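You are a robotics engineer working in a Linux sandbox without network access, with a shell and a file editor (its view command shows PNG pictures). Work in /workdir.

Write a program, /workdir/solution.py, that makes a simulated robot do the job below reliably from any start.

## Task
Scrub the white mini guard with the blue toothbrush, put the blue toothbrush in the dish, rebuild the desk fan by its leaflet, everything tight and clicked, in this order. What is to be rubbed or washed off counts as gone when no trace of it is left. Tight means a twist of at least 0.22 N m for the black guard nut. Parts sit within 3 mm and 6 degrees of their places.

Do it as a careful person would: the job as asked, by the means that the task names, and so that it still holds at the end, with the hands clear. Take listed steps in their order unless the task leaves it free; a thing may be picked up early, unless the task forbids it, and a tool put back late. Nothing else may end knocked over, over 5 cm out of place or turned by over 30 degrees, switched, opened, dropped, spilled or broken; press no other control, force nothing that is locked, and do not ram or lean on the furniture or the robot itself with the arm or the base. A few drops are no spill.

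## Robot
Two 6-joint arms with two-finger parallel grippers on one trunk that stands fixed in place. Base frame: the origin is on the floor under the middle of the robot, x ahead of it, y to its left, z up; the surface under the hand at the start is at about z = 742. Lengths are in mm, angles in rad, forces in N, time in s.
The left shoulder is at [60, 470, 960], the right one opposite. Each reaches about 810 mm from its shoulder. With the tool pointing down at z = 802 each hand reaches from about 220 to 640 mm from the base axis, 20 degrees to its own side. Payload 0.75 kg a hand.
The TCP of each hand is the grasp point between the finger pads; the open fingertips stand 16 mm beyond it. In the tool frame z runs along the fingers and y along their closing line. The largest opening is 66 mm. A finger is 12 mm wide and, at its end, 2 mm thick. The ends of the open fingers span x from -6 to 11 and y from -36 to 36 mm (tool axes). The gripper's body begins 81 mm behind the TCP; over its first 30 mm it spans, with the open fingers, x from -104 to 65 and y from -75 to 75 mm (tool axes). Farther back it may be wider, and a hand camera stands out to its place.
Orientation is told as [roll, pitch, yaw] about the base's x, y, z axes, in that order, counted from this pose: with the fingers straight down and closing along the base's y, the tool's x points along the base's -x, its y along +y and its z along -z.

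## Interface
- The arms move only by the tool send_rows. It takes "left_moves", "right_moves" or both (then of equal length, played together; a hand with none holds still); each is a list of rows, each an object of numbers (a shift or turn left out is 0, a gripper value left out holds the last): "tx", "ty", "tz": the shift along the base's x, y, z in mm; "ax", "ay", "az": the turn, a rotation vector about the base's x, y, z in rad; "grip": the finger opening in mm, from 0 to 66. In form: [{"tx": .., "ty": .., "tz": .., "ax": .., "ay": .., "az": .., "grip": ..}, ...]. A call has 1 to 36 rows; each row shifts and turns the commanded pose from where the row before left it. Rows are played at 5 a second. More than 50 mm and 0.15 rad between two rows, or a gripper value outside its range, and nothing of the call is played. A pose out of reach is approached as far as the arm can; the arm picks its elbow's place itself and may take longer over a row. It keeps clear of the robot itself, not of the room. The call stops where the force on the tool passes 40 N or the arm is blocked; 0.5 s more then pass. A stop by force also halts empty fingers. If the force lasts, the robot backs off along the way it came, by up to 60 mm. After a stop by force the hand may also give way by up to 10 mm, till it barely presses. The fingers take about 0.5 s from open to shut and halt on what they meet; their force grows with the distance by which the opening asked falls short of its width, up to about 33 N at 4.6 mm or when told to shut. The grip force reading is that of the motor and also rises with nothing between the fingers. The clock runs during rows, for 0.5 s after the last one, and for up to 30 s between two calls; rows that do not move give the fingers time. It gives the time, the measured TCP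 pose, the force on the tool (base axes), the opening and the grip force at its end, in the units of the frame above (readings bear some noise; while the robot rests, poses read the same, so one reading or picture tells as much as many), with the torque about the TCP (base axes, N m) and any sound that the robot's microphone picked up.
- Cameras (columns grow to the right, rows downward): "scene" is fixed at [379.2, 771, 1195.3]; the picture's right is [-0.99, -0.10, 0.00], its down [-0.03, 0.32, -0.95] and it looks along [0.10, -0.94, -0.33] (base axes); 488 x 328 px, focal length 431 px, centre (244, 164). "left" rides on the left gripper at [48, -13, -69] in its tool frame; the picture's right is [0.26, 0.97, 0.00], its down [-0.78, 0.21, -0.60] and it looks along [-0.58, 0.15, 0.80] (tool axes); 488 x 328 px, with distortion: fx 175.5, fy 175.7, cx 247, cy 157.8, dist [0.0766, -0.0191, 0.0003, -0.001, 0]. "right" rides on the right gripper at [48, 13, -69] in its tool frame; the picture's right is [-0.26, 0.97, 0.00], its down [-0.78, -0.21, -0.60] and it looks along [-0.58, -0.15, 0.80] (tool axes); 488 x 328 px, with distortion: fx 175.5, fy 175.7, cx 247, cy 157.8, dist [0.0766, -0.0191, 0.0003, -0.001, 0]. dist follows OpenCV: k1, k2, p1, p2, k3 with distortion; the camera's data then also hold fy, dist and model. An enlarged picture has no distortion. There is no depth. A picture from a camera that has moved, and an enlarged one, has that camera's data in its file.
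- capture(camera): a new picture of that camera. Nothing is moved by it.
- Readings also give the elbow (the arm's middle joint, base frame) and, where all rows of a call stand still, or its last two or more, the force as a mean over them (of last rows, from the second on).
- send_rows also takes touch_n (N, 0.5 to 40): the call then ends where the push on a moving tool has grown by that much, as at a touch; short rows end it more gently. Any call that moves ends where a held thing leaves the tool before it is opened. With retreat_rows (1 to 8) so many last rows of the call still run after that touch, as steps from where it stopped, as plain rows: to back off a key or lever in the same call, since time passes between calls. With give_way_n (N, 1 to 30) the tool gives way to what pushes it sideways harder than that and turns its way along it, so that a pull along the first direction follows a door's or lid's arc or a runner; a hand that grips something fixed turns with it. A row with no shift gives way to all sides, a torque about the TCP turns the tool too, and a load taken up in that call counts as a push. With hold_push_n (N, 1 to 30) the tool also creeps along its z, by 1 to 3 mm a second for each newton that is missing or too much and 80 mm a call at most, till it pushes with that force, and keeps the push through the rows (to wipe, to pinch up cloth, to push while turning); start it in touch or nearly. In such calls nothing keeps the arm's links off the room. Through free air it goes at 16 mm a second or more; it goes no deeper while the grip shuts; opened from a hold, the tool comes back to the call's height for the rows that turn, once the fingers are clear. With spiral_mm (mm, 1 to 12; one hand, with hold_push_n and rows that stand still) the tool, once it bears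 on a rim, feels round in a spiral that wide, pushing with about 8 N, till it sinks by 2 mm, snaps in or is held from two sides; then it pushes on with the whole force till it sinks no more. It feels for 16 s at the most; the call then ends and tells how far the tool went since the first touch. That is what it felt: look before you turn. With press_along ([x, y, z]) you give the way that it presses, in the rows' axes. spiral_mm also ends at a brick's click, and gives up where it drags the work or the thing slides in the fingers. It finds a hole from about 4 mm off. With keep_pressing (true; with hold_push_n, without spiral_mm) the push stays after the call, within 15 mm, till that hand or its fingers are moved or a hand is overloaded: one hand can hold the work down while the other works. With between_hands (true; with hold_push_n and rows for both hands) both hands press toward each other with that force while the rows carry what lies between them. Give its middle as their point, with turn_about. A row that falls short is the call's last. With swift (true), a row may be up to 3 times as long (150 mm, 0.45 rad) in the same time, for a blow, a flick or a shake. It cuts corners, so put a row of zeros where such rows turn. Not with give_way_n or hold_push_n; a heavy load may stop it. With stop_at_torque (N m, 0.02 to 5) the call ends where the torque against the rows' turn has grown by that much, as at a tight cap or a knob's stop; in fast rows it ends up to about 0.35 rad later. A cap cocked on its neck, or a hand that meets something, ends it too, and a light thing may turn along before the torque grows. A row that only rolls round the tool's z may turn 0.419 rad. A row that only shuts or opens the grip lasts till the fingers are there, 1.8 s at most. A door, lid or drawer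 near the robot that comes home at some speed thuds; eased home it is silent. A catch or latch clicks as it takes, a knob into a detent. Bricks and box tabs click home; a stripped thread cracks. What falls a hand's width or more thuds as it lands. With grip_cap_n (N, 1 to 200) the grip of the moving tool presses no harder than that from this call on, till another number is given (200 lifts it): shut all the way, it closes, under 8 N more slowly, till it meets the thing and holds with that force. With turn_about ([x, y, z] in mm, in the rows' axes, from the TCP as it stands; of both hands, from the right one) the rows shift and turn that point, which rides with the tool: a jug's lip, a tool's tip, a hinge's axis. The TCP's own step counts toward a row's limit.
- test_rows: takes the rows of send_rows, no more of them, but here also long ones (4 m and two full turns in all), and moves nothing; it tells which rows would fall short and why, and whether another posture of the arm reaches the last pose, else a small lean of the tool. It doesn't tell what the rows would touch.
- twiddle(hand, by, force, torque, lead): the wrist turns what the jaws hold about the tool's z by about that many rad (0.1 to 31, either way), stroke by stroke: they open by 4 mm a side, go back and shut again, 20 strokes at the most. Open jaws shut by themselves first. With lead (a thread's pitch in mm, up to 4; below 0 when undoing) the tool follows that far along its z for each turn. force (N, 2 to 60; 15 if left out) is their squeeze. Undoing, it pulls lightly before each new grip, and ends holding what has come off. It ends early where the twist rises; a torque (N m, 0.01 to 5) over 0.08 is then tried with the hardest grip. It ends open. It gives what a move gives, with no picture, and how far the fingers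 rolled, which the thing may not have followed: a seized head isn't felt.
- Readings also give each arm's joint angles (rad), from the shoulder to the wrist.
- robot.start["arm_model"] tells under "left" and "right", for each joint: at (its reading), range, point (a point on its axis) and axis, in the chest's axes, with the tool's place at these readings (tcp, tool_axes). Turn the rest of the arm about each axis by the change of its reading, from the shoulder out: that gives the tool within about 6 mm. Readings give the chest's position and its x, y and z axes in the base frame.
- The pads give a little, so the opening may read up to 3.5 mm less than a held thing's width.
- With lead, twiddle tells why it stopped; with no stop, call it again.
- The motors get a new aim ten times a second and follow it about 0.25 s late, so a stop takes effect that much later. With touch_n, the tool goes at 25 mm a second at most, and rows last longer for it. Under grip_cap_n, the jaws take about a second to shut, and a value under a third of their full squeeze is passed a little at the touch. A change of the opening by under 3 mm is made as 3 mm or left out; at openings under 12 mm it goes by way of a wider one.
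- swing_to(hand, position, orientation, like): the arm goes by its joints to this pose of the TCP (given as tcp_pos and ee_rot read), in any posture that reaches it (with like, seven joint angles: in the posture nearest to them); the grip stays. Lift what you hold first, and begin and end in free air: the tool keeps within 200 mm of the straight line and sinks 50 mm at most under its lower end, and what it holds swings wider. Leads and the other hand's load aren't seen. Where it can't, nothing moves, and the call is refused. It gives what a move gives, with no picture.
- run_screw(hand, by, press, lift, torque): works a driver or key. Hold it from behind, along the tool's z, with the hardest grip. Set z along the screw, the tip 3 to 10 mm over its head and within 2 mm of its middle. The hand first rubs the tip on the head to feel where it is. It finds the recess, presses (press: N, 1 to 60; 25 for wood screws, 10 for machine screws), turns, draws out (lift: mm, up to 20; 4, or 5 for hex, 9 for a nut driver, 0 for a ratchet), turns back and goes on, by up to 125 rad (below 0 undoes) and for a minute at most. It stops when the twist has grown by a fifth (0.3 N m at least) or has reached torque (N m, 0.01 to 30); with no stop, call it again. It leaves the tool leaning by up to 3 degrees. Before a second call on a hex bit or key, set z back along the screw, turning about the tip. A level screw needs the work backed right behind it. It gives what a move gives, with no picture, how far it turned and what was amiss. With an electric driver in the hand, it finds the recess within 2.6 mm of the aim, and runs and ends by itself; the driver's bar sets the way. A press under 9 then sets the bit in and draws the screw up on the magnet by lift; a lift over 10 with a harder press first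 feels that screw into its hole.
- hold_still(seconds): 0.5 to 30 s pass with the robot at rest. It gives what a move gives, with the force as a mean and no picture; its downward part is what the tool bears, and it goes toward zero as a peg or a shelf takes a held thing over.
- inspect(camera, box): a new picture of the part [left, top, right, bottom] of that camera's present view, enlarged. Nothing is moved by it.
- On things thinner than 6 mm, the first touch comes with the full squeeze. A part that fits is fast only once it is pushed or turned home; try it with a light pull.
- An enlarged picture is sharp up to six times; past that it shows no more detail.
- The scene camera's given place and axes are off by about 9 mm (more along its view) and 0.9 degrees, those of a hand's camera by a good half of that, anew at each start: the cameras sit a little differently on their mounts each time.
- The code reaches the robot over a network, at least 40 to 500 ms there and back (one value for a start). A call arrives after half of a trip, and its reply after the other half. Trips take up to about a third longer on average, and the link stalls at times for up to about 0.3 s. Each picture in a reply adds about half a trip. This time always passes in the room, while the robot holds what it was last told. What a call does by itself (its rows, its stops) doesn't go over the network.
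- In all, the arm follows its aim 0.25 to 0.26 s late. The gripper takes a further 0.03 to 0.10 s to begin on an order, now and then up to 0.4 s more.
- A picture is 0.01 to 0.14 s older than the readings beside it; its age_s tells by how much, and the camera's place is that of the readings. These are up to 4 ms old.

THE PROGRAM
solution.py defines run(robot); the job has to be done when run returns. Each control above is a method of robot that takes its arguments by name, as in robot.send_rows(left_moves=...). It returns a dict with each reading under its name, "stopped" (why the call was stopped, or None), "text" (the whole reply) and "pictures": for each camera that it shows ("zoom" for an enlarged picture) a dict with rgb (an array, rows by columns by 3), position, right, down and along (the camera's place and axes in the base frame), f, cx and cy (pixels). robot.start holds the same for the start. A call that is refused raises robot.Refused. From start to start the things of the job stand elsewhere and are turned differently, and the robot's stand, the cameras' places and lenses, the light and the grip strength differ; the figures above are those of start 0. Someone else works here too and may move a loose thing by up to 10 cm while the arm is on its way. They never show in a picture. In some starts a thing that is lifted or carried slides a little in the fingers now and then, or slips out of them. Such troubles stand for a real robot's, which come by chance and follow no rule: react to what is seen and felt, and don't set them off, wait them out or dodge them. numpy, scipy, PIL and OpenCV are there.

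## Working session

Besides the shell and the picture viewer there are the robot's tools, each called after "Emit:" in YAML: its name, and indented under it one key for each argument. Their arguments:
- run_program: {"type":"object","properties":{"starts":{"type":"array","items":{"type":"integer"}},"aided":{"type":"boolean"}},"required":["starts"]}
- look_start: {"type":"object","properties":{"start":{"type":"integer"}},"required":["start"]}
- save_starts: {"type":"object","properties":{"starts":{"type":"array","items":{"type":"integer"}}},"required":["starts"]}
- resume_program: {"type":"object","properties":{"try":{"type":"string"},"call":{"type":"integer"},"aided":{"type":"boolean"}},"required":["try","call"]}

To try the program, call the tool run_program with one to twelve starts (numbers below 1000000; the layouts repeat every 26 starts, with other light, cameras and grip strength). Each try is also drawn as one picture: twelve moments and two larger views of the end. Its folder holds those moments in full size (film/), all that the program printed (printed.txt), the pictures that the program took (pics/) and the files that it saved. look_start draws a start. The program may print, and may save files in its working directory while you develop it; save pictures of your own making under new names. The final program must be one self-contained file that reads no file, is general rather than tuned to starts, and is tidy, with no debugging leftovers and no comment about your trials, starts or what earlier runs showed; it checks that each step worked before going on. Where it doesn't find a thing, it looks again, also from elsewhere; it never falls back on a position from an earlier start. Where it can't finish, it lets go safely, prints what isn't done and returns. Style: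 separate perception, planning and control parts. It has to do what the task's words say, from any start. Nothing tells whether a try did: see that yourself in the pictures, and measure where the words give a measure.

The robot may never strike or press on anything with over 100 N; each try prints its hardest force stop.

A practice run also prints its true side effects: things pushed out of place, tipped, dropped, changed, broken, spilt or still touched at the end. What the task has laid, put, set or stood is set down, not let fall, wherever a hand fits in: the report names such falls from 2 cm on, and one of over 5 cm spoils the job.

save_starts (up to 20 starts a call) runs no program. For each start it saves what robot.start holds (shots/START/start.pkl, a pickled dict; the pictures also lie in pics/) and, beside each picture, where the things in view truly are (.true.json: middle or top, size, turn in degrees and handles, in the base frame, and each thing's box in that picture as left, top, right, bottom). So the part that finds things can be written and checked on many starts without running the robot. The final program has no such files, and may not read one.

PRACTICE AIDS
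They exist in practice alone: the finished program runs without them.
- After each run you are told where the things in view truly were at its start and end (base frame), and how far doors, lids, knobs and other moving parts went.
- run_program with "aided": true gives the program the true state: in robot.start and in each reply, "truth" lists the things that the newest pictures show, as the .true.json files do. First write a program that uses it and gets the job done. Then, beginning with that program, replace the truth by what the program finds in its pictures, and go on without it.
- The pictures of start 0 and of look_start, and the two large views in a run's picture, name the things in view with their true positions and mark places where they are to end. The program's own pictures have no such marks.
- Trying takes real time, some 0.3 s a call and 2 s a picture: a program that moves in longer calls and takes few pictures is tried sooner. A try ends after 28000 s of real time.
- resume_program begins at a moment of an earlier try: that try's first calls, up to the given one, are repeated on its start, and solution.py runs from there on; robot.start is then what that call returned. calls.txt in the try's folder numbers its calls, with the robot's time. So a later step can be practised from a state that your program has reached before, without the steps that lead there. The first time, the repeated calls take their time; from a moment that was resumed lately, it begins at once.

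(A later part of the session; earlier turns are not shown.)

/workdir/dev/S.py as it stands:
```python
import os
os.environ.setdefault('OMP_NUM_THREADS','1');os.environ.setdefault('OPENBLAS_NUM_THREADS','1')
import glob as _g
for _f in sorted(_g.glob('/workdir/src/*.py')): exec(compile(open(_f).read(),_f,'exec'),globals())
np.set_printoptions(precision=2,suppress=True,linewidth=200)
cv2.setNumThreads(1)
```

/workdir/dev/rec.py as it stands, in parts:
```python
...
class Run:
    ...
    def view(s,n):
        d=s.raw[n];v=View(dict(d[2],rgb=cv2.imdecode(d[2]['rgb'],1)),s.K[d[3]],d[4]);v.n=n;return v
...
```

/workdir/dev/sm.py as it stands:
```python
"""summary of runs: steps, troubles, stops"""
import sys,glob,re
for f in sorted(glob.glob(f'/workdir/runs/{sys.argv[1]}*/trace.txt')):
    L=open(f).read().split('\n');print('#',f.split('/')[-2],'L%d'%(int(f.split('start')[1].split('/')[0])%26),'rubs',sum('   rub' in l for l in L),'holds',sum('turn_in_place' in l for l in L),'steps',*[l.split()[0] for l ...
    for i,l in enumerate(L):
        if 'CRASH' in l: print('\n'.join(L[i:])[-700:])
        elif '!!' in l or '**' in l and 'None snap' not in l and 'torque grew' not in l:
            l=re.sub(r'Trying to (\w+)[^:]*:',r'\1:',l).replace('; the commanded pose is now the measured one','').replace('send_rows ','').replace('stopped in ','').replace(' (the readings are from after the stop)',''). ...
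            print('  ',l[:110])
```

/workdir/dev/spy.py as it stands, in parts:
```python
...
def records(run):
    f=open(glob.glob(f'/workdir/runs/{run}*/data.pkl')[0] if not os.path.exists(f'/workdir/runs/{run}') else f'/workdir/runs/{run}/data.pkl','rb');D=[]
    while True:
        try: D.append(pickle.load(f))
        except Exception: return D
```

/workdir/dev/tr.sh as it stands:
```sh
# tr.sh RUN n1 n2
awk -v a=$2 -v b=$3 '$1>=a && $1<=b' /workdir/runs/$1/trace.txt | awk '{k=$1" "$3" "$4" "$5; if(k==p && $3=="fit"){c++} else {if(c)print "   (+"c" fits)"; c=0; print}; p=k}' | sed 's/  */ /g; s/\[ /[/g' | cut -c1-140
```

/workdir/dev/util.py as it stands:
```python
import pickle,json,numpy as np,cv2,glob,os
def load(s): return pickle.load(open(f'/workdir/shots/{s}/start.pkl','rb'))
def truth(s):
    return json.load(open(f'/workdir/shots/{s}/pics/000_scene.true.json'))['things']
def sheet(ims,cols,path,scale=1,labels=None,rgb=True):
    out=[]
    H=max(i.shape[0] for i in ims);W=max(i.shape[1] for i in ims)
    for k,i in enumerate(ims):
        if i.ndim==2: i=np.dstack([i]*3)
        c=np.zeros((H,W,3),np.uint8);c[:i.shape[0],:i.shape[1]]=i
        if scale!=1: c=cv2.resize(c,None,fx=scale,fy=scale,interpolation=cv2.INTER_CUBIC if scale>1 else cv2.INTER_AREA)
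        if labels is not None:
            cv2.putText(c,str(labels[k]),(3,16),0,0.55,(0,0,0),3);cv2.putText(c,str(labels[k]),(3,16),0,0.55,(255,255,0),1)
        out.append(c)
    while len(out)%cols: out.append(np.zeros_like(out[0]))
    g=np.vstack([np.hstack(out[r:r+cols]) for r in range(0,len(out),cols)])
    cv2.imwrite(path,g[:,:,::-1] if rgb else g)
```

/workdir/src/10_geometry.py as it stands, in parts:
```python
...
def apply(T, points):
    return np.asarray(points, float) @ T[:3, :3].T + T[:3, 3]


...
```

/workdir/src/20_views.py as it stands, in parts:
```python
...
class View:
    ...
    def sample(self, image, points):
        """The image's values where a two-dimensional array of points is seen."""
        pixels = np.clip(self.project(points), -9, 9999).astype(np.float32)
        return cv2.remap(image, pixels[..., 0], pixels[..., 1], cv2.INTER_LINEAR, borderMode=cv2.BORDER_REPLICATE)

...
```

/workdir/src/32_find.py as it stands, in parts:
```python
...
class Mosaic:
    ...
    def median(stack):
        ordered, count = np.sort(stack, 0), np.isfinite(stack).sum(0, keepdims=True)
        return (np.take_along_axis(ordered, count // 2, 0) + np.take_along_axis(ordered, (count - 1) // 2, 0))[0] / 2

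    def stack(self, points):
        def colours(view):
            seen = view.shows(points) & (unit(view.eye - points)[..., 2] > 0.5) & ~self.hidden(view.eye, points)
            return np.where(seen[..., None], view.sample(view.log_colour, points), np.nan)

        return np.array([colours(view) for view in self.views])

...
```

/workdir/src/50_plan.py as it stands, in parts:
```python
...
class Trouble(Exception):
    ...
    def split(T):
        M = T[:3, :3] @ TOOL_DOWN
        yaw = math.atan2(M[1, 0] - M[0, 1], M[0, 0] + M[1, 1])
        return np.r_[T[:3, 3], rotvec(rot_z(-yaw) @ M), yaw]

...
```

Emit:
run_program:
  starts: [119,120,122,123,126,127,128,129,136]

```text
start 119: the program ran to its end; ended at 1130 s after 758 calls; force stops 0; side effects: none; picture: runs/058_start119/film.png
truly, at the start (base frame, mm): blue toothbrush middle [419.0, -282.0, 759.0], turned -177.0 degrees; white mini guard middle [383.0, 91.0, 769.0], turned -93.0 degrees; dish top [275.0, -171.0, 746.0], turned -90.0 degrees; teal front guard middle [625.0, -161.0, 765.0], turned -180.0 degrees; black guard nut middle [578.0, 242.0, 749.0], turned 134.0 degrees; yellow impeller middle [637.0, 85.0, 762.0], turned 111.0 degrees; orange rim cap middle [343.0, -69.0, 750.0], turned 154.0 degrees; orange rim cap middle [399.0, 267.0, 750.0], turned 2.0 degrees; yellow shaft cap middle [318.0, 301.0, 753.0], turned 90.0 degrees; brass thumb nut middle [265.0, 300.0, 749.0], turned 90.0 degrees; dish middle [275.0, -171.0, 748.0], turned -90.0 degrees; front motor shield middle [400.0, 331.0, 756.0], turned -90.0 degrees; rotor middle [515.0, 321.0, 820.0], turned 90.0 degrees; white thermal fuse middle [318.0, 356.0, 754.0], turned -90.0 degrees; brass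 thumb nut middle [265.0, 352.0, 749.0], turned 90.0 degrees; brush rest middle [390.0, -284.0, 752.0], turned -87.0 degrees
truly, at the end (base frame, mm): blue toothbrush middle [284.0, -169.0, 752.0], turned 84.0 degrees; white mini guard middle [396.0, -145.0, 864.0], turned 90.0 degrees; dish top [275.0, -171.0, 746.0], turned -90.0 degrees; teal front guard middle [395.0, -146.0, 898.0], turned -90.0 degrees; black guard nut middle [395.0, -146.0, 846.0], turned -11.0 degrees; yellow impeller middle [398.0, -143.0, 877.0], turned 86.0 degrees; orange rim cap middle [283.0, -145.0, 887.0], turned 38.0 degrees; orange rim cap middle [509.0, -145.0, 887.0], turned 6.0 degrees; white thermal fuse middle [318.0, 356.0, 754.0], turned -90.0 degrees; brown plug middle [425.0, -529.0, 770.0], turned 90.0 degrees; brown lead middle [443.0, -436.0, 751.0]; brown plug middle [461.0, -529.0, 770.0], turned 90.0 degrees; front motor shield middle [400.0, 331.0, 756.0], turned -90.0 degrees; yellow shaft cap middle [318.0, 301.0, 753.0], turned 90.0 degrees; brass thumb nut middle [265.0, 300.0, 749.0], turned 90.0 degrees; blue plug middle [497.0, -529.0, 770.0], turned 90.0 degrees

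start 120: the program ran to its end; ended at 1490 s after 935 calls; force stops 0; side effects: none; picture: runs/058_start120/film.png
truly, at the start (base frame, mm): blue toothbrush middle [425.0, -289.0, 759.0], turned -176.0 degrees; white mini guard middle [392.0, 104.0, 769.0], turned -92.0 degrees; dish top [275.0, -171.0, 746.0], turned -90.0 degrees; teal front guard middle [625.0, -161.0, 765.0], turned -180.0 degrees; black guard nut middle [391.0, -51.0, 749.0], turned 108.0 degrees; yellow impeller middle [622.0, 117.0, 762.0], turned 95.0 degrees; orange rim cap middle [487.0, -97.0, 750.0], turned -170.0 degrees; orange rim cap middle [294.0, -32.0, 750.0], turned 84.0 degrees; dish middle [275.0, -171.0, 748.0], turned -90.0 degrees; yellow shaft cap middle [318.0, 301.0, 753.0], turned 90.0 degrees; brass thumb nut middle [265.0, 300.0, 749.0], turned 90.0 degrees; brush rest middle [396.0, -291.0, 752.0], turned -86.0 degrees; front motor shield middle [400.0, 331.0, 756.0], turned -90.0 degrees; rotor middle [515.0, 321.0, 820.0], turned 90.0 degrees; white thermal fuse middle [318.0, 356.0, 754.0], turned -90.0 degrees; brass thumb nut middle [265.0, 352.0, 749.0], turned 90.0 degrees
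truly, at the end (base frame, mm): blue toothbrush middle [280.0, -168.0, 752.0], turned 87.0 degrees; white mini guard middle [395.0, -145.0, 864.0], turned -90.0 degrees; dish top [275.0, -171.0, 746.0], turned -90.0 degrees; teal front guard middle [396.0, -145.0, 898.0], turned -90.0 degrees; black guard nut middle [395.0, -146.0, 846.0], turned -24.0 degrees; yellow impeller middle [398.0, -143.0, 877.0], turned 90.0 degrees; orange rim cap middle [282.0, -145.0, 887.0], turned 120.0 degrees; orange rim cap middle [508.0, -145.0, 887.0], turned -175.0 degrees; black capacitor middle [327.0, 418.0, 757.0], turned -90.0 degrees; brass thumb nut middle [265.0, 456.0, 749.0], turned 90.0 degrees; brass thumb nut middle [265.0, 404.0, 749.0], turned 90.0 degrees; white thermal fuse middle [318.0, 356.0, 754.0], turned -90.0 degrees; brass thumb nut middle [265.0, 352.0, 749.0], turned 90.0 degrees; rear motor frame middle [440.0, 516.0, 796.0], turned -90.0 degrees; front motor shield middle [400.0, 331.0, 756.0], turned -90.0 degrees; yellow shaft cap middle [318.0, 301.0, 753.0], turned 90.0 degrees

start 122: the program ran to its end; ended at 1422 s after 820 calls; force stops 0; side effects: none; picture: runs/058_start122/film.png
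truly, at the start (base frame, mm): blue toothbrush middle [470.0, -290.0, 759.0], turned -172.0 degrees; white mini guard middle [405.0, 95.0, 769.0], turned 92.0 degrees; dish top [325.0, -221.0, 746.0], turned -90.0 degrees; teal front guard middle [675.0, -211.0, 765.0], turned -180.0 degrees; black guard nut middle [663.0, 191.0, 749.0], turned 43.0 degrees; yellow impeller middle [651.0, 41.0, 762.0], turned 50.0 degrees; orange rim cap middle [542.0, -95.0, 750.0], turned 40.0 degrees; orange rim cap middle [418.0, -94.0, 750.0], turned 155.0 degrees; stator middle [460.0, 651.0, 763.0], turned -90.0 degrees; dish middle [325.0, -221.0, 748.0], turned -90.0 degrees; brush rest middle [441.0, -294.0, 752.0], turned -82.0 degrees; blue bearing cover middle [380.0, 454.0, 754.0], turned 90.0 degrees; rear motor frame middle [490.0, 466.0, 796.0], turned -90.0 degrees; brass thumb nut middle [315.0, 406.0, 749.0], turned 90.0 degrees; black capacitor middle [377.0, 368.0, 757.0], turned -90.0 degrees
truly, at the end (base frame, mm): blue toothbrush middle [333.0, -217.0, 752.0], turned 87.0 degrees; white mini guard middle [446.0, -196.0, 864.0], turned -89.0 degrees; dish top [325.0, -221.0, 746.0], turned -90.0 degrees; teal front guard middle [447.0, -196.0, 898.0], turned -89.0 degrees; black guard nut middle [445.0, -196.0, 846.0], turned -79.0 degrees; yellow impeller middle [445.0, -200.0, 877.0], turned -42.0 degrees; orange rim cap middle [333.0, -198.0, 887.0], turned -7.0 degrees; orange rim cap middle [559.0, -194.0, 887.0], turned 102.0 degrees; brass thumb nut middle [315.0, 406.0, 749.0], turned 90.0 degrees; blue bearing cover middle [380.0, 454.0, 754.0], turned 90.0 degrees; brass thumb nut middle [315.0, 354.0, 749.0], turned 90.0 degrees; black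 capacitor middle [377.0, 368.0, 757.0], turned -90.0 degrees; white thermal fuse middle [368.0, 306.0, 754.0], turned -90.0 degrees; rear motor frame middle [490.0, 466.0, 796.0], turned -90.0 degrees; brown lead middle [493.0, -486.0, 751.0]; brass thumb nut middle [315.0, 250.0, 749.0], turned 90.0 degrees

start 123: the program ran to its end; ended at 1406 s after 888 calls; force stops 0; side effects: none; picture: runs/058_start123/film.png
truly, at the start (base frame, mm): blue toothbrush middle [479.0, -236.0, 759.0], turned -180.0 degrees; white mini guard middle [416.0, 162.0, 769.0], turned -84.0 degrees; dish top [325.0, -121.0, 746.0], turned -90.0 degrees; teal front guard middle [675.0, -111.0, 765.0], turned -180.0 degrees; black guard nut middle [617.0, 301.0, 749.0], turned 94.0 degrees; yellow impeller middle [661.0, 140.0, 762.0], turned 113.0 degrees; orange rim cap middle [525.0, 15.0, 750.0], turned 49.0 degrees; orange rim cap middle [387.0, -186.0, 750.0], turned 120.0 degrees; dish middle [325.0, -121.0, 748.0], turned -90.0 degrees; yellow shaft cap middle [368.0, 351.0, 753.0], turned 90.0 degrees; brush rest middle [450.0, -236.0, 752.0], turned -90.0 degrees; brass thumb nut middle [315.0, 350.0, 749.0], turned 90.0 degrees; front motor shield middle [450.0, 381.0, 756.0], turned -90.0 degrees; white thermal fuse middle [368.0, 406.0, 754.0], turned -90.0 degrees; rotor middle [565.0, 371.0, 820.0], turned 90.0 degrees; brass thumb nut middle [315.0, 402.0, 749.0], turned 90.0 degrees
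truly, at the end (base frame, mm): blue toothbrush middle [331.0, -117.0, 752.0], turned 87.0 degrees; white mini guard middle [446.0, -95.0, 864.0], turned -90.0 degrees; dish top [325.0, -121.0, 746.0], turned -90.0 degrees; teal front guard middle [446.0, -95.0, 898.0], turned 90.0 degrees; black guard nut middle [445.0, -96.0, 846.0], turned -51.0 degrees; yellow impeller middle [448.0, -93.0, 877.0], turned 90.0 degrees; orange rim cap middle [333.0, -95.0, 887.0], turned 110.0 degrees; orange rim cap middle [559.0, -95.0, 887.0], turned 68.0 degrees; black capacitor middle [377.0, 468.0, 757.0], turned -90.0 degrees; white thermal fuse middle [368.0, 406.0, 754.0], turned -90.0 degrees; yellow shaft cap middle [368.0, 351.0, 753.0], turned 90.0 degrees; blue bearing cover middle [380.0, 554.0, 754.0], turned 90.0 degrees; front motor shield middle [450.0, 381.0, 756.0], turned -90.0 degrees; brown lead middle [493.0, -386.0, 751.0]; rear motor frame middle [490.0, 566.0, 796.0], turned -90.0 degrees; rotor middle [565.0, 371.0, 820.0], turned 90.0 degrees

start 126: the program ran to its end; ended at 1501 s after 969 calls; force stops 0; side effects: none; picture: runs/058_start126/film.png
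truly, at the start (base frame, mm): blue toothbrush middle [425.0, -346.0, 759.0], turned -179.0 degrees; white mini guard middle [384.0, 85.0, 769.0], turned -81.0 degrees; dish top [275.0, -221.0, 746.0], turned -90.0 degrees; teal front guard middle [624.0, -207.0, 765.0], turned 180.0 degrees; black guard nut middle [406.0, -106.0, 749.0], turned -178.0 degrees; yellow impeller middle [631.0, 61.0, 762.0], turned 111.0 degrees; orange rim cap middle [618.0, 196.0, 750.0], turned -63.0 degrees; orange rim cap middle [470.0, -88.0, 750.0], turned -175.0 degrees; dish middle [275.0, -221.0, 748.0], turned -90.0 degrees; yellow shaft cap middle [318.0, 251.0, 753.0], turned 90.0 degrees; brass thumb nut middle [265.0, 250.0, 749.0], turned 90.0 degrees; brush rest middle [396.0, -347.0, 752.0], turned -89.0 degrees; brass thumb nut middle [265.0, 302.0, 749.0], turned 90.0 degrees; white thermal fuse middle [318.0, 306.0, 754.0], turned -90.0 degrees; front motor shield middle [400.0, 281.0, 756.0], turned -90.0 degrees; rotor middle [515.0, 271.0, 820.0], turned 90.0 degrees
truly, at the end (base frame, mm): blue toothbrush middle [279.0, -218.0, 752.0], turned 89.0 degrees; white mini guard middle [396.0, -196.0, 864.0], turned 90.0 degrees; dish top [275.0, -221.0, 746.0], turned -90.0 degrees; teal front guard middle [396.0, -196.0, 898.0], turned -89.0 degrees; black guard nut middle [395.0, -196.0, 846.0], turned 66.0 degrees; yellow impeller middle [395.0, -192.0, 877.0], turned 141.0 degrees; orange rim cap middle [509.0, -195.0, 887.0], turned -164.0 degrees; orange rim cap middle [283.0, -196.0, 887.0], turned 174.0 degrees; black capacitor middle [327.0, 368.0, 757.0], turned -90.0 degrees; brass thumb nut middle [265.0, 354.0, 749.0], turned 90.0 degrees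; rear motor frame middle [440.0, 466.0, 796.0], turned -90.0 degrees; white thermal fuse middle [318.0, 306.0, 754.0], turned -90.0 degrees; brass thumb nut middle [265.0, 302.0, 749.0], turned 90.0 degrees; brush rest middle [396.0, -347.0, 752.0], turned -89.0 degrees; brown lead middle [443.0, -486.0, 751.0]; front motor shield middle [400.0, 281.0, 756.0], turned -90.0 degrees

start 127: the program ran to its end; ended at 1307 s after 769 calls; force stops 0; side effects: none; picture: runs/058_start127/film.png
truly, at the start (base frame, mm): blue toothbrush middle [469.0, -244.0, 759.0], turned 179.0 degrees; white mini guard middle [387.0, 156.0, 769.0], turned -87.0 degrees; dish top [325.0, -121.0, 746.0], turned -90.0 degrees; teal front guard middle [675.0, -111.0, 765.0], turned -180.0 degrees; black guard nut middle [650.0, 305.0, 749.0], turned 124.0 degrees; yellow impeller middle [633.0, 151.0, 762.0], turned -88.0 degrees; orange rim cap middle [538.0, -166.0, 750.0], turned 167.0 degrees; orange rim cap middle [426.0, -191.0, 750.0], turned -28.0 degrees; dish middle [325.0, -121.0, 748.0], turned -90.0 degrees; brass thumb nut middle [315.0, 350.0, 749.0], turned 90.0 degrees; yellow shaft cap middle [368.0, 351.0, 753.0], turned 90.0 degrees; brush rest middle [440.0, -243.0, 752.0], turned -91.0 degrees; brass thumb nut middle [315.0, 402.0, 749.0], turned 90.0 degrees; white thermal fuse middle [368.0, 406.0, 754.0], turned -90.0 degrees; front motor shield middle [450.0, 381.0, 756.0], turned -90.0 degrees; rotor middle [565.0, 371.0, 820.0], turned 90.0 degrees
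truly, at the end (base frame, mm): blue toothbrush middle [329.0, -118.0, 752.0], turned 88.0 degrees; white mini guard middle [445.0, -95.0, 864.0], turned -90.0 degrees; dish top [325.0, -121.0, 746.0], turned -90.0 degrees; teal front guard middle [445.0, -95.0, 898.0], turned 90.0 degrees; black guard nut middle [445.0, -96.0, 846.0], turned 33.0 degrees; yellow impeller middle [441.0, -98.0, 877.0], turned -111.0 degrees; orange rim cap middle [332.0, -95.0, 887.0], turned -85.0 degrees; orange rim cap middle [558.0, -95.0, 887.0], turned -89.0 degrees; brass thumb nut middle [315.0, 402.0, 749.0], turned 90.0 degrees; white thermal fuse middle [368.0, 406.0, 754.0], turned -90.0 degrees; yellow shaft cap middle [368.0, 351.0, 753.0], turned 90.0 degrees; brown plug middle [475.0, -479.0, 770.0], turned 90.0 degrees; front motor shield middle [450.0, 381.0, 756.0], turned -90.0 degrees; brown plug middle [511.0, -479.0, 770.0], turned 90.0 degrees; brown lead middle [493.0, -386.0, 751.0]; rear motor frame middle [490.0, 566.0, 796.0], turned -90.0 degrees

start 128: the program ran to its end; ended at 1519 s after 996 calls; force stops 0; side effects: none; picture: runs/058_start128/film.png
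truly, at the start (base frame, mm): blue toothbrush middle [501.0, -244.0, 759.0], turned -180.0 degrees; white mini guard middle [397.0, 166.0, 769.0], turned 80.0 degrees; dish top [325.0, -121.0, 746.0], turned -90.0 degrees; teal front guard middle [675.0, -111.0, 765.0], turned -180.0 degrees; black guard nut middle [579.0, 225.0, 749.0], turned 87.0 degrees; yellow impeller middle [687.0, 176.0, 762.0], turned 96.0 degrees; orange rim cap middle [608.0, 297.0, 750.0], turned -112.0 degrees; orange rim cap middle [503.0, -3.0, 750.0], turned -61.0 degrees; dish middle [325.0, -121.0, 748.0], turned -90.0 degrees; brush rest middle [472.0, -244.0, 752.0], turned -90.0 degrees; yellow shaft cap middle [368.0, 351.0, 753.0], turned 90.0 degrees; brass thumb nut middle [315.0, 350.0, 749.0], turned 90.0 degrees; white thermal fuse middle [368.0, 406.0, 754.0], turned -90.0 degrees; front motor shield middle [450.0, 381.0, 756.0], turned -90.0 degrees; brass thumb nut middle [315.0, 402.0, 749.0], turned 90.0 degrees; rotor middle [565.0, 371.0, 820.0], turned 90.0 degrees
truly, at the end (base frame, mm): blue toothbrush middle [331.0, -116.0, 752.0], turned 87.0 degrees; white mini guard middle [446.0, -96.0, 864.0], turned -90.0 degrees; dish top [325.0, -121.0, 746.0], turned -90.0 degrees; teal front guard middle [446.0, -96.0, 898.0], turned 91.0 degrees; black guard nut middle [445.0, -96.0, 846.0], turned 27.0 degrees; yellow impeller middle [449.0, -94.0, 877.0], turned 65.0 degrees; orange rim cap middle [333.0, -96.0, 887.0], turned -85.0 degrees; brass thumb nut middle [315.0, 402.0, 749.0], turned 90.0 degrees; white thermal fuse middle [368.0, 406.0, 754.0], turned -90.0 degrees; brass thumb nut middle [315.0, 350.0, 749.0], turned 90.0 degrees; yellow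 shaft cap middle [368.0, 351.0, 753.0], turned 90.0 degrees; brown plug middle [475.0, -479.0, 770.0], turned 90.0 degrees; front motor shield middle [450.0, 381.0, 756.0], turned -90.0 degrees; brown plug middle [511.0, -479.0, 770.0], turned 90.0 degrees; brown lead middle [493.0, -386.0, 751.0]; rear motor frame middle [490.0, 566.0, 796.0], turned -90.0 degrees

start 129: the program ran to its end; ended at 1393 s after 806 calls; force stops 0; side effects: none; picture: runs/058_start129/film.png
truly, at the start (base frame, mm): blue toothbrush middle [479.0, -236.0, 759.0], turned -180.0 degrees; white mini guard middle [409.0, 155.0, 769.0], turned -95.0 degrees; dish top [325.0, -121.0, 746.0], turned -90.0 degrees; teal front guard middle [663.0, -109.0, 765.0], turned 179.0 degrees; black guard nut middle [579.0, 298.0, 749.0], turned 97.0 degrees; yellow impeller middle [661.0, 128.0, 762.0], turned 101.0 degrees; orange rim cap middle [388.0, -3.0, 750.0], turned 149.0 degrees; orange rim cap middle [429.0, 4.0, 750.0], turned 161.0 degrees; dish middle [325.0, -121.0, 748.0], turned -90.0 degrees; yellow shaft cap middle [368.0, 351.0, 753.0], turned 90.0 degrees; brass thumb nut middle [315.0, 350.0, 749.0], turned 90.0 degrees; white thermal fuse middle [368.0, 406.0, 754.0], turned -90.0 degrees; brass thumb nut middle [315.0, 402.0, 749.0], turned 90.0 degrees; front motor shield middle [450.0, 381.0, 756.0], turned -90.0 degrees; brush rest middle [450.0, -236.0, 752.0], turned -90.0 degrees; rotor middle [565.0, 371.0, 820.0], turned 90.0 degrees
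truly, at the end (base frame, mm): blue toothbrush middle [335.0, -119.0, 752.0], turned 84.0 degrees; white mini guard middle [445.0, -96.0, 864.0], turned -89.0 degrees; dish top [325.0, -121.0, 746.0], turned -90.0 degrees; teal front guard middle [445.0, -95.0, 898.0], turned 91.0 degrees; black guard nut middle [445.0, -96.0, 846.0], turned -53.0 degrees; yellow impeller middle [449.0, -93.0, 877.0], turned 80.0 degrees; orange rim cap middle [558.0, -93.0, 887.0], turned 53.0 degrees; orange rim cap middle [332.0, -98.0, 887.0], turned -12.0 degrees; brass thumb nut middle [315.0, 454.0, 749.0], turned 90.0 degrees; brass thumb nut middle [315.0, 402.0, 749.0], turned 90.0 degrees; brass thumb nut middle [315.0, 506.0, 749.0], turned 90.0 degrees; black capacitor middle [377.0, 468.0, 757.0], turned -90.0 degrees; white thermal fuse middle [368.0, 406.0, 754.0], turned -90.0 degrees; brass thumb nut middle [315.0, 350.0, 749.0], turned 90.0 degrees; yellow shaft cap middle [368.0, 351.0, 753.0], turned 90.0 degrees; blue bearing cover middle [380.0, 554.0, 754.0], turned 90.0 degrees

start 136: the program ran to its end; ended at 1692 s after 895 calls; force stops 0; side effects: none; picture: runs/058_start136/film.png
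truly, at the start (base frame, mm): blue toothbrush middle [479.0, -236.0, 759.0], turned -180.0 degrees; white mini guard middle [397.0, 171.0, 769.0], turned -89.0 degrees; dish top [325.0, -121.0, 746.0], turned -90.0 degrees; teal front guard middle [644.0, -101.0, 765.0], turned -86.0 degrees; black guard nut middle [574.0, 250.0, 749.0], turned -8.0 degrees; yellow impeller middle [650.0, 118.0, 762.0], turned 82.0 degrees; orange rim cap middle [453.0, 34.0, 750.0], turned 147.0 degrees; orange rim cap middle [402.0, -185.0, 750.0], turned 114.0 degrees; yellow shaft cap middle [368.0, 351.0, 753.0], turned 90.0 degrees; brass thumb nut middle [315.0, 350.0, 749.0], turned 90.0 degrees; front motor shield middle [450.0, 381.0, 756.0], turned -90.0 degrees; white thermal fuse middle [368.0, 406.0, 754.0], turned -90.0 degrees; rotor middle [565.0, 371.0, 820.0], turned 90.0 degrees; brass thumb nut middle [315.0, 402.0, 749.0], turned 90.0 degrees; dish middle [325.0, -121.0, 748.0], turned -90.0 degrees; drilled block middle [565.0, 371.0, 764.0], turned 90.0 degrees
truly, at the end (base frame, mm): blue toothbrush middle [329.0, -117.0, 752.0], turned 88.0 degrees; white mini guard middle [446.0, -96.0, 864.0], turned 91.0 degrees; dish top [325.0, -121.0, 746.0], turned -90.0 degrees; teal front guard middle [446.0, -96.0, 898.0], turned -90.0 degrees; black guard nut middle [445.0, -96.0, 846.0], turned -73.0 degrees; yellow impeller middle [449.0, -95.0, 877.0], turned 58.0 degrees; orange rim cap middle [333.0, -97.0, 887.0], turned 147.0 degrees; orange rim cap middle [559.0, -95.0, 887.0], turned 56.0 degrees; yellow shaft cap middle [368.0, 351.0, 753.0], turned 90.0 degrees; brown plug middle [475.0, -479.0, 770.0], turned 90.0 degrees; front motor shield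 middle [450.0, 381.0, 756.0], turned -90.0 degrees; brown plug middle [511.0, -479.0, 770.0], turned 90.0 degrees; brown lead middle [493.0, -386.0, 751.0]; rear motor frame middle [490.0, 566.0, 796.0], turned -90.0 degrees; blue plug middle [547.0, -479.0, 770.0], turned 90.0 degrees; rotor middle [565.0, 371.0, 820.0], turned 90.0 degrees
```

```bash
cd /workdir; cp -r src old/src_058; python3 dev/sm.py 058 | cut -c1-200
```

```text
# 058_start119 L15 rubs 9 holds 3 steps 0 76 302 330 371 407 542 608 643 723 756
   758 1130 !! The job is done.
# 058_start120 L16 rubs 9 holds 6 steps 0 76 464 491 562 600 733 768 806 897 933
   181 337 !! scrub: white mini guard is not where it was.
   935 1490 !! The job is done.
# 058_start122 L18 rubs 9 holds 3 steps 0 76 295 323 397 437 596 690 730 764 818
   820 1422 !! The job is done.
# 058_start123 L19 rubs 9 holds 4 steps 0 76 417 444 485 525 667 730 778 836 886
   202 331 !! scrub: white mini guard is not where it was.
   888 1406 !! The job is done.
# 058_start126 L22 rubs 9 holds 8 steps 0 76 478 506 582 622 749 842 876 938 967
   969 1501 !! The job is done.
# 058_start127 L23 rubs 9 holds 4 steps 0 76 320 347 419 456 608 649 696 732 767
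   769 1307 !! The job is done.
# 058_start128 L24 rubs 9 holds 5 steps 0 76 541 568 611 654 789 829 863 956 994
   403 626 !! scrub: toothbrush keeps sliding in fingers.
   996 1519 !! The job is done.
# 058_start129 L25 rubs 9 holds 4 steps 0 76 354 382 453 493 642 701 737 771 804
   806 1393 !! The job is done.
# 058_start136 L6 rubs 9 holds 4 steps 0 76 448 476 544 588 737 785 825 861 893
   135 224 !! scrub: white mini guard is not where it was.
   895 1692 !! The job is done.
```

```bash
cd /workdir/dev; grep -E "grasp \[|pick blue|   rub" ../runs/058_start128/trace.txt | cut -c1-75 | sed 's/  */ /g'; for a in "058_start128 863 956" "058_start120 806 897" "057_start115 752 879" "058_start119 643 723"; do echo "# $a"; bash tr.sh $a | grep -v "settle\|fit orange\|took" | cut -c1-110; done
```

```text
109 120 pick blue toothbrush right cost 5 lean 0.03 [ 501.1 -246.6 742.7] 
132 158 grasp [-2.5 1.2 -3.3] 0.02 spots [ 20. 60. 100. 140. 180. 220.
160 209 rub [ 0.5 -0.7 0.6] [3.7, 6.3, 0.9] tilt 0.70 [ 1.3 -1.5 -0.4]
168 235 rub [ 1.1 -1.8 0.8] [3.7, 5.7, 2.0] tilt 0.54 [ 2.1 -0.4 -0.6]
178 267 rub [-0.9 0.9 0.6] [2.7, 6.8, 3.1] tilt 0.38 [ 1.5 -0.4 -1. ]
186 293 rub [-1.7 0. -0.4] [3.1, 6.2, 2.1] tilt 0.46 [ 1.1 -0.9 -1. ]
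195 319 rub [-0.4 -1.9 -1. ] [2.1, 4.6, 1.2] tilt 0.70 [ 2. -0.4 -1.1]
210 339 grasp [-3.7 1.5 -4. ] 0.18 spots [374. 415. 455. 496.]
227 367 pick blue toothbrush right cost 3 lean 0.08 [ 375. -264.1 732.8] 
245 388 grasp [ 0.7 1.1 -1.2] 0.00 spots [374. 415. 455. 496.]
269 436 rub [ 0.6 -1.8 0.3] [2.3, 7.3, 1.9] tilt 0.70 [ 2.7 -1.3 0.5]
285 456 grasp [ 1.1 0.9 -1.7] 0.04 spots [374. 414. 454.]
302 484 pick blue toothbrush right cost 3 lean 0.08 [ 375. -264.1 732.8] 
320 504 grasp [-0.1 1.2 -0.8] 0.01 spots [374. 414. 454.]
336 532 pick blue toothbrush right cost 3 lean 0.08 [ 375. -264.1 732.8] 
354 552 grasp [-0.4 1.2 -0.1] 0.01 spots [374. 414. 454.]
370 579 pick blue toothbrush right cost 3 lean 0.08 [ 375. -264.1 732.8] 
387 598 grasp [ 1.6 0.7 -1.9] -0.01 spots [374. 414. 454.]
412 637 pick blue toothbrush right cost 3 lean 0.08 [ 375. -264.1 732.8] 
432 664 grasp [ 1.8 0.9 -0.9] -0.00 spots [374. 414. 454.]
457 697 grasp [ 1.7 1.2 -1.2] -0.00 spots [374. 414. 454.]
481 749 rub [ 1.4 -3.5 0.5] [3.0, 5.4, 2.2] tilt 0.46 [ 1.4 -1.5 -0.4]
489 774 rub [-0.1 -1. 0.2] [3.4, 4.8, 2.2] tilt 0.38 [ 1.1 -1.8 -0.7]
505 795 grasp [ 0.7 0.9 -1.8] 0.16 spots [93.]
528 847 rub [ 1.7 -1.6 0.6] [3.0, 5.7, 0.9] tilt 0.38 [ 2.1 -0.7 0.8]
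# 058_start128 863 956
863 1357 fit teal measure 0.87/0.9 at [447.2 -97.6 874.1] d 0.2 -0.4 -0.0 /-15 -15 72
863 1357 ===== click the far rim cap on cpu 45
863 1357 pick orange rim cap left cost 12 lean 0.15 [613. 294.8 739.2] -> [311.3 105. 740.9]
877 1379 set_down
882 1387 held orange 1.00 at [314.1 104.2 765.2] d 1.7 0.2 0.3 /10 -13 -15
889 1395 relax release [312.9 102.9 765. ] [-0.3, -0.3, 1.4] 0.04
892 1398 pick orange rim cap right cost 5 lean 0.45 [311.3 105. 740.9] -> [560.4 -98.6 878.5]
908 1420 fit_on
914 1429 held orange 1.00 at [563.7 -98.1 903.8] d 3.4 0.4 0.4 /7 12 -7
921 1437 descend False 0.3 -0.5 7.6 /5 -6 1 [1.1, 0.6, 4.1]
926 1441 held orange 1.00 at [560. -99.3 903. ] d 0.0 -0.3 0.2 /-6 26 4
932 1448 descend False 1.2 1.1 7.6 /1 -1 1 [-0.3, -0.2, 2.5]
934 1449 held orange 1.00 at [560.2 -96.8 902.4] d -0.2 0.3 0.2 /6 16 -4
946 1462 descend True 0.8 -0.8 0.9 /2 -3 1 [0.6, -0.2, 1.9]
947 1462 held orange 1.00 at [561.9 -98.3 879.3] d -0.7 0.1 -0.1 /4 3 -2
952 1466 ** send_rows None snap
952 1466 relax press [560.9 -98.7 903.4] [0.6, 0.4, 12.7] 0.07
953 1467 relax release [560.7 -98.6 903.6] [3.6, 3.0, -0.3] 0.01
956 1471 ===== click the near rim cap on cpu 48
956 1471 pick orange rim cap right cost 3 lean 0.00 [311. 23.9 741.1] -> [334.4 -96.9 878.8]
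# 058_start120 806 897
806 1330 fit teal measure 0.85/0.7 at [395.6 -143.8 873.2] d 0.2 0.7 -0.4 /-4 0 2
806 1330 ===== click the far rim cap on cpu 44
806 1330 pick orange rim cap right cost 9 lean 0.45 [290.7 -31.9 740.4] -> [507.7 -142.1 877. ]
818 1351 fit_on
823 1361 held orange 1.00 at [506.4 -141. 904.2] d 0.3 0.5 0.7 /4 5 -4
828 1367 descend False 0.1 0.4 8.2 /3 -9 4 [-2.1, -3.1, 8.0]
832 1370 held orange 0.96 at [506.8 -142. 903.2] d -0.3 -0.4 -0.4 /-6 10 5
837 1377 descend False -0.1 -0.0 7.8 /0 -6 6 [-3.6, -1.5, 9.1]
840 1379 held orange 1.00 at [507.6 -142.7 900.9] d 0.6 0.5 0.0 /6 9 -5
847 1387 descend False -0.2 -0.4 8.5 /-1 -7 -0 [-4.5, -3.2, 6.2]
851 1391 held orange 1.00 at [508.2 -143. 902.7] d 0.6 -0.4 -0.5 /-5 20 3
856 1397 descend False 1.3 0.7 9.6 /4 -6 5 [-1.7, -1.4, 5.3]
858 1398 held orange 1.00 at [506.4 -143.1 899.2] d -0.3 -0.2 0.5 /-4 1 2
868 1410 descend True 1.8 -0.8 1.6 /4 -6 -4 [1.7, 1.6, 2.0]
869 1410 held orange 0.93 at [507. -142.4 879. ] d -1.0 0.5 0.4 /5 -20 -4
875 1416 relax press [506.4 -142.9 898.2] [-0.2, 1.1, 20.9] 0.02
876 1417 relax release [506.3 -142.4 898.7] [-0.6, -0.9, 5.2] 0.02
879 1421 touch
895 1440 ** send_rows None snap
895 1440 relax press [508.9 -139.9 911.1] [-1.0, -0.8, 19.6] -0.01
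897 1442 ===== click the near rim cap on cpu 45
897 1442 pick orange rim cap right cost 2 lean 0.00 [578.3 -310.3 738.9] -> [281.7 -145.8 877.8]
# 057_start115 752 879
752 1173 fit teal measure 0.83/0.7 at [392.6 -146.3 876.9] d -0.5 0.2 -0.7 /-7 3 3
752 1173 ===== click the far rim cap on cpu 35
752 1173 pick orange rim cap left cost 11 lean 0.45 [556.4 32. 743.9] -> [338.3 73.6 743.7]
769 1196 set_down
774 1202 held orange 1.00 at [339.3 73.6 766.9] d 1.0 -0.5 -0.3 /25 -13 -7
782 1210 relax release [338.9 76.2 767.8] [-0.4, -0.1, 1.4] 0.02
785 1214 pick orange rim cap right cost 2 lean 0.30 [338.3 73.6 743.7] -> [506.4 -145.7 881. ]
799 1234 fit_on
805 1242 held orange 1.00 at [506.5 -145.2 908.1] d 0.8 -0.2 -0.6 /-5 9 4
810 1248 descend False 0.8 -0.6 7.9 /0 -5 -6 [0.1, -1.2, 4.4]
812 1249 held orange 1.00 at [505.7 -146.3 904. ] d 0.1 0.4 -0.1 /4 11 -4
818 1255 descend False 0.7 -0.4 8.0 /2 -6 1 [-0.2, 0.1, 2.7]
821 1257 held orange 1.00 at [506.5 -145.3 907.7] d -0.4 -0.4 -0.2 /-6 16 5
828 1264 descend False 0.2 1.3 9.6 /8 -5 1 [-1.1, 0.1, 9.9]
831 1266 held orange 1.00 at [507.2 -144.3 906.6] d 0.3 0.6 0.2 /7 11 -6
839 1274 descend False 1.2 1.3 9.6 /1 -7 3 [-0.2, 0.6, 10.2]
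841 1275 held orange 1.00 at [505.7 -146.3 902.3] d -0.1 -0.3 -0.1 /-4 10 3
846 1280 descend False -0.1 0.7 9.4 /5 -8 2 [-1.8, -0.5, 5.4]
848 1282 held orange 1.00 at [504.7 -145.1 903.7] d -0.3 0.4 0.0 /5 5 -4
855 1288 descend False 0.4 -0.2 7.9 /4 -9 -2 [1.4, 0.9, 1.9]
857 1290 held orange 1.00 at [505.7 -146.8 904.5] d 0.4 -0.0 0.2 /-1 6 1
867 1299 descend True 0.7 0.1 1.9 /2 -5 1 [0.9, 0.4, 1.2]
868 1299 held orange 1.00 at [507.9 -146.8 882.7] d -0.6 -0.3 -0.2 /-4 1 3
875 1305 ** send_rows None snap
875 1305 relax press [508.9 -146.9 900. ] [1.0, 1.3, 18.5] 0.03
876 1306 relax release [508.8 -146.9 900.2] [0.6, 1.5, 2.8] 0.06
879 1309 ===== click the near rim cap on cpu 38
879 1309 pick orange rim cap right cost 5 lean 0.00 [274.2 -7.2 743.2] -> [280.4 -146.6 880.6]
# 058_start119 643 723
643 993 fit teal measure 0.84/0.6 at [394.3 -147.2 873.4] d -0.2 0.5 -0.5 /-4 -2 1
643 993 ===== click the far rim cap on cpu 31
643 993 pick orange rim cap left cost 10 lean 0.15 [400.2 264.8 741.3] -> [354.5 55.4 741. ]
656 1013 set_down
661 1020 held orange 1.00 at [355.9 54.9 764.1] d 1.1 -0.2 -1.0 /-13 -37 1
667 1027 relax release [356.9 53.4 763.5] [-2.8, 4.3, 0.5] -0.01
670 1031 pick orange rim cap right cost 2 lean 0.30 [354.5 55.4 741. ] -> [508.1 -148.3 877.1]
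685 1051 fit_on
690 1059 held orange 1.00 at [508.3 -149. 903.2] d 1.1 0.3 -0.8 /3 1 -5
695 1064 descend True 0.2 0.1 0.8 /2 -1 2 [1.5, -0.2, 1.2]
696 1064 held orange 1.00 at [508.3 -148.1 877.3] d 0.0 -0.0 -0.7 /-1 15 1
702 1070 relax press [510.7 -148.6 899.7] [-1.0, -0.8, 19.5] -0.01
703 1070 relax release [510.6 -148.6 900.2] [-0.7, -0.2, 3.5] -0.01
706 1074 touch
721 1089 ** send_rows None snap
721 1089 relax press [510.3 -148. 909.6] [-3.1, -3.5, 19.7] 0.02
723 1091 ===== click the near rim cap on cpu 34
723 1091 pick orange rim cap right cost 3 lean 0.15 [258.7 6.6 741.3] -> [282.1 -146.7 878.6]
```

```bash
cd /workdir; for r in runs/05[678]_*; do awk -v r=$r '/=====/{s=$6} / descend False/{c[s]=c[s]" "$7} /relax tighten_nut/{m=m" "$NF} /relax run_nut/{m=m" r"$NF} /relax press/{gsub(/[\[\],]/," "); p=p" "substr(s,1,1)$(NF-1)} END{printf "%s M%s P%s",substr(r,15),m,p; for(k in c) printf " | %s%s",k,c[k]; print ""}' $r/trace.txt; done
```

```text
104 M r0.0 0.43 P i19.2 i22.5 f17.9 n22.4
105 M r-0.1 0.38 P i22.9 i25.6 f16.5 n20.6 | impeller 26.2
106 M r-0.19 0.39 P i21.0 i22.2 f16.6
107 M r-0.05 0.38 P i20.5 i26.3 f20.6 n15.3
108 M r-0.12 r-0.07 0.39 P i19.4 i20.1 f20.3 n20.1 | near 10.0
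109 M r-0.14 0.46 P i19.1 i24.6 f21.0 n20.3 n25.6
111 M P
121 M r-0.06 0.4 P i19.9 i24.3 | white 5.4
110 M r-0.1 0.41 P i19.2 i22.9 f18.0 n20.3 n26.4
113 M r-0.04 0.38 P i17.9 f11.0 n21.4
114 M r-0.13 0.41 P i19.5 i24.9 f11.0 n12.0
115 M r-0.1 0.42 P i19.5 i27.2 f18.5 n15.5 | far 7.9 8.0 9.6 9.6 9.4 7.9
116 M r-0.07 0.38 P i19.6 i23.7 f15.3 n21.8
117 M r-0.16 0.38 P i20.5 i24.7 f18.5 n16.9 | impeller 27.3
118 M r-0.18 0.4 P i19.5 i26.1 f15.3 n11.2
137 M r-0.11 0.38 P i21.2 f21.1 n1.5 n12.6
119 M r-0.14 0.4 P i19.2 i21.3 f19.5 f19.7 n14.1 | impeller 27.2
120 M r-0.12 0.38 P i18.4 f20.9 f19.6 n20.2 | far 8.2 7.8 8.5 9.6
122 M r-0.1 0.46 P i20.4 i26.7 f12.4 n20.0 n26.8
123 M r-0.14 0.4 P i21.7 i20.4 f20.0 f23.6 n20.1 | near 7.9 | impeller 27.9
126 M r-0.17 0.4 P i22.5 i26.8 f18.4 n15.7
127 M r-0.15 0.47 P i19.3 f15.0 n17.8
128 M r-0.24 0.43 P i20.6 f12.7 n20.9 | far 7.6 7.6
129 M r-0.05 0.39 P i22.0 i24.5 f16.0 n16.5
136 M r-0.02 0.39 P i21.8 f13.9 n10.3 | guard 5.7
```

```bash
cd /workdir/dev; cat > an54.py <<'E'
"""first and last dust picture of runs"""
from rec import *
import re
ims=[];L=[]
for d in sorted(glob.glob(f'/workdir/runs/{sys.argv[1]}_*')):
    r=os.path.basename(d);ns=[int(l.split()[0]) for l in open(d+'/trace.txt') if ' dust ' in l];R=Run(r)
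    for n in ([ns[0]] if not ims else [])+[ns[-1]]:
        f=[f for f in R.fits if f[1]<n and f[9]=='look_for_dust'][-1];v=R.view(n);g=np.linspace(-85,85,320)
        P=apply(f[7],np.stack(np.meshgrid(g,g,[4.]),-1)[:,:,0]);ims.append(v.sample(v.rgb,P));L.append(f'{r[9:]}:{n}')
sheet(ims,5,'/workdir/v/a.png',labels=L)
E
python3 an54.py 058
```

```text
(no output)
```

View /workdir/v/a.png

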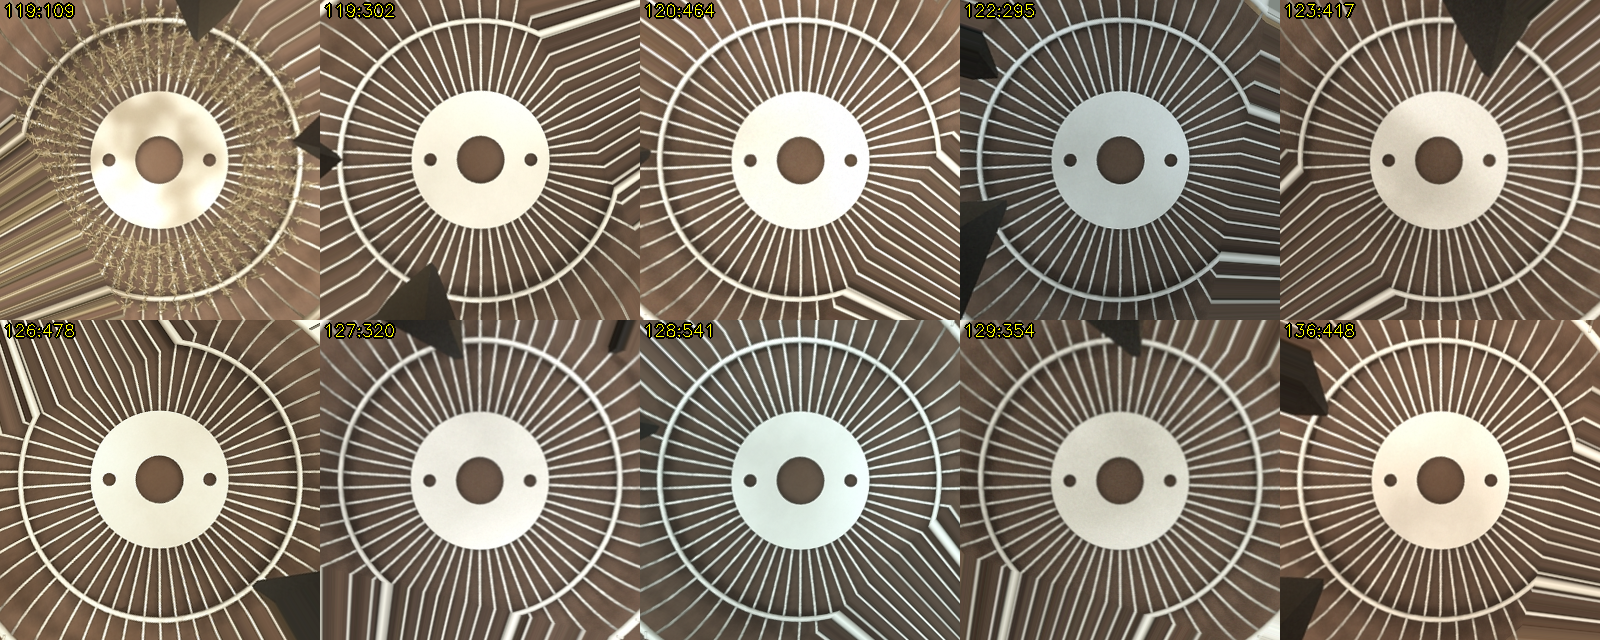

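```bash
cd /workdir/dev; python3 - <<'E'
from rec import *
R=Run('058_start123');ims=[];L=[];seen=set()
for f in R.fits:
    if f[2].startswith('white') and f[8]>.7 and (f[9]=='look_for_dust' or 417<f[1]<530) and f[1] not in seen:
        seen.add(f[1]);v=R.view(f[4][0]);g=np.linspace(-45,45,170)
        P=apply(f[7],np.stack(np.meshgrid(g,g,[2.]),-1)[:,:,0]);ims.append(v.sample(v.rgb,P));L.append(f'{f[1]}')
sheet(ims,7,'/workdir/v/a.png',labels=L)
E
```

```text
(no output)
```

View /workdir/v/a.png

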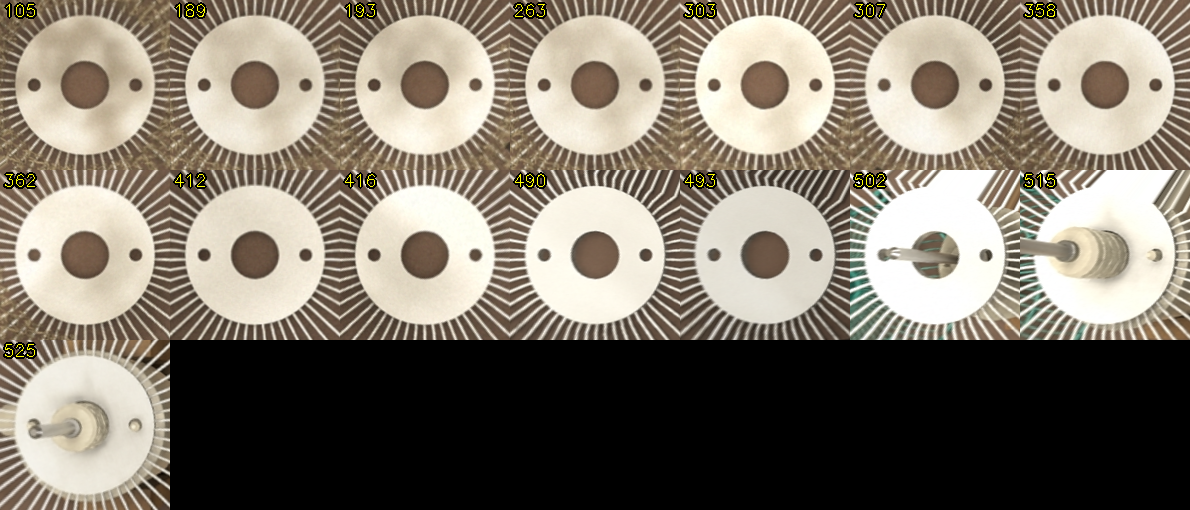

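```bash
cd /workdir/dev; cat > an55.py <<'E'
"""nut twist: wrist friction (open roll-backs) and last readings"""
import spy,glob,sys,os,numpy as np
for d in sorted(sum([glob.glob(f'/workdir/runs/{a}_*') for a in sys.argv[1:]],[])):
    r=os.path.basename(d);n1=[int(l.split()[0]) for l in open(d+'/trace.txt') if 'relax tighten' in l]
    if not n1: continue
    rows=[x for x in spy.records(r) if x[0]=='rows' and 'right_moves' in x[2]]
    az=lambda x:sum(m.get('az',0) for m in x[2]['right_moves'])
    back=[x[3]['right_moment'][2] for x in rows if az(x)>5.4 and x[3]['right_gripper_width']>60];fw=[x[3]['right_moment'][2] for x in rows if 'stop_at_torque' in x[2]]
    last=[x for x in rows if n1[-1]-5<x[1]<=n1[-1]]
    print(r[9:],'open %.2f'%np.median(back),'free %.2f'%np.median(fw),len(fw),'last',*['%.2f@%.2f'%(x[3]['right_moment'][2],x[3]['right_joint angles'][6]) for x in last],flush=True)
E
python3 an55.py 057 058
```

```text
110 open 0.00 free 0.02 7 last 0.03@-1.05 0.23@-1.05 0.37@-1.05 0.41@-1.03
113 open 0.01 free 0.04 7 last 0.07@-0.89 0.21@-0.84 0.30@-0.82 0.33@-0.80 0.38@-0.79
114 open 0.01 free 0.02 7 last 0.00@-1.05 0.19@-1.05 0.29@-1.04 0.32@-1.02 0.41@-1.00
115 open 0.01 free 0.03 7 last 0.02@-0.99 0.01@-0.99 0.18@-0.99 0.42@-0.99
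116 open 0.01 free 0.03 7 last 0.01@-1.04 0.01@-1.04 0.21@-1.04 0.38@-1.04
117 open -0.01 free 0.02 7 last -0.01@-0.98 -0.04@-0.98 0.17@-0.98 0.38@-0.98
118 open 0.00 free 0.04 7 last -0.01@-1.04 0.10@-1.04 0.21@-1.04 0.40@-1.04
137 open -0.01 free 0.02 7 last -0.02@-0.96 0.21@-0.96 0.30@-0.95 0.36@-0.93 0.38@-0.92
119 open 0.02 free 0.03 7 last 0.00@-1.01 -0.02@-1.01 0.19@-1.01 0.40@-1.01
120 open 0.02 free 0.05 7 last -0.02@-0.96 -0.04@-0.96 0.15@-0.96 0.38@-0.96
122 open 0.00 free 0.04 7 last -0.03@-0.98 0.15@-0.98 0.37@-0.97 0.46@-0.95
123 open -0.01 free 0.05 7 last 0.00@-1.03 -0.07@-1.03 0.20@-1.03 0.40@-1.03
126 open 0.01 free 0.03 7 last -0.02@-0.99 0.01@-0.99 0.16@-0.99 0.40@-0.99
127 open -0.01 free 0.04 7 last 0.02@-1.02 0.02@-1.02 0.20@-1.02 0.47@-1.02
128 open 0.00 free 0.03 7 last 0.03@-0.96 0.02@-0.96 0.20@-0.96 0.43@-0.96
129 open 0.00 free 0.04 7 last 0.07@-0.90 0.08@-0.88 0.22@-0.83 0.33@-0.81 0.39@-0.80
136 open 0.01 free 0.03 7 last 0.04@-0.92 0.12@-0.85 0.26@-0.80 0.33@-0.78 0.39@-0.76
```

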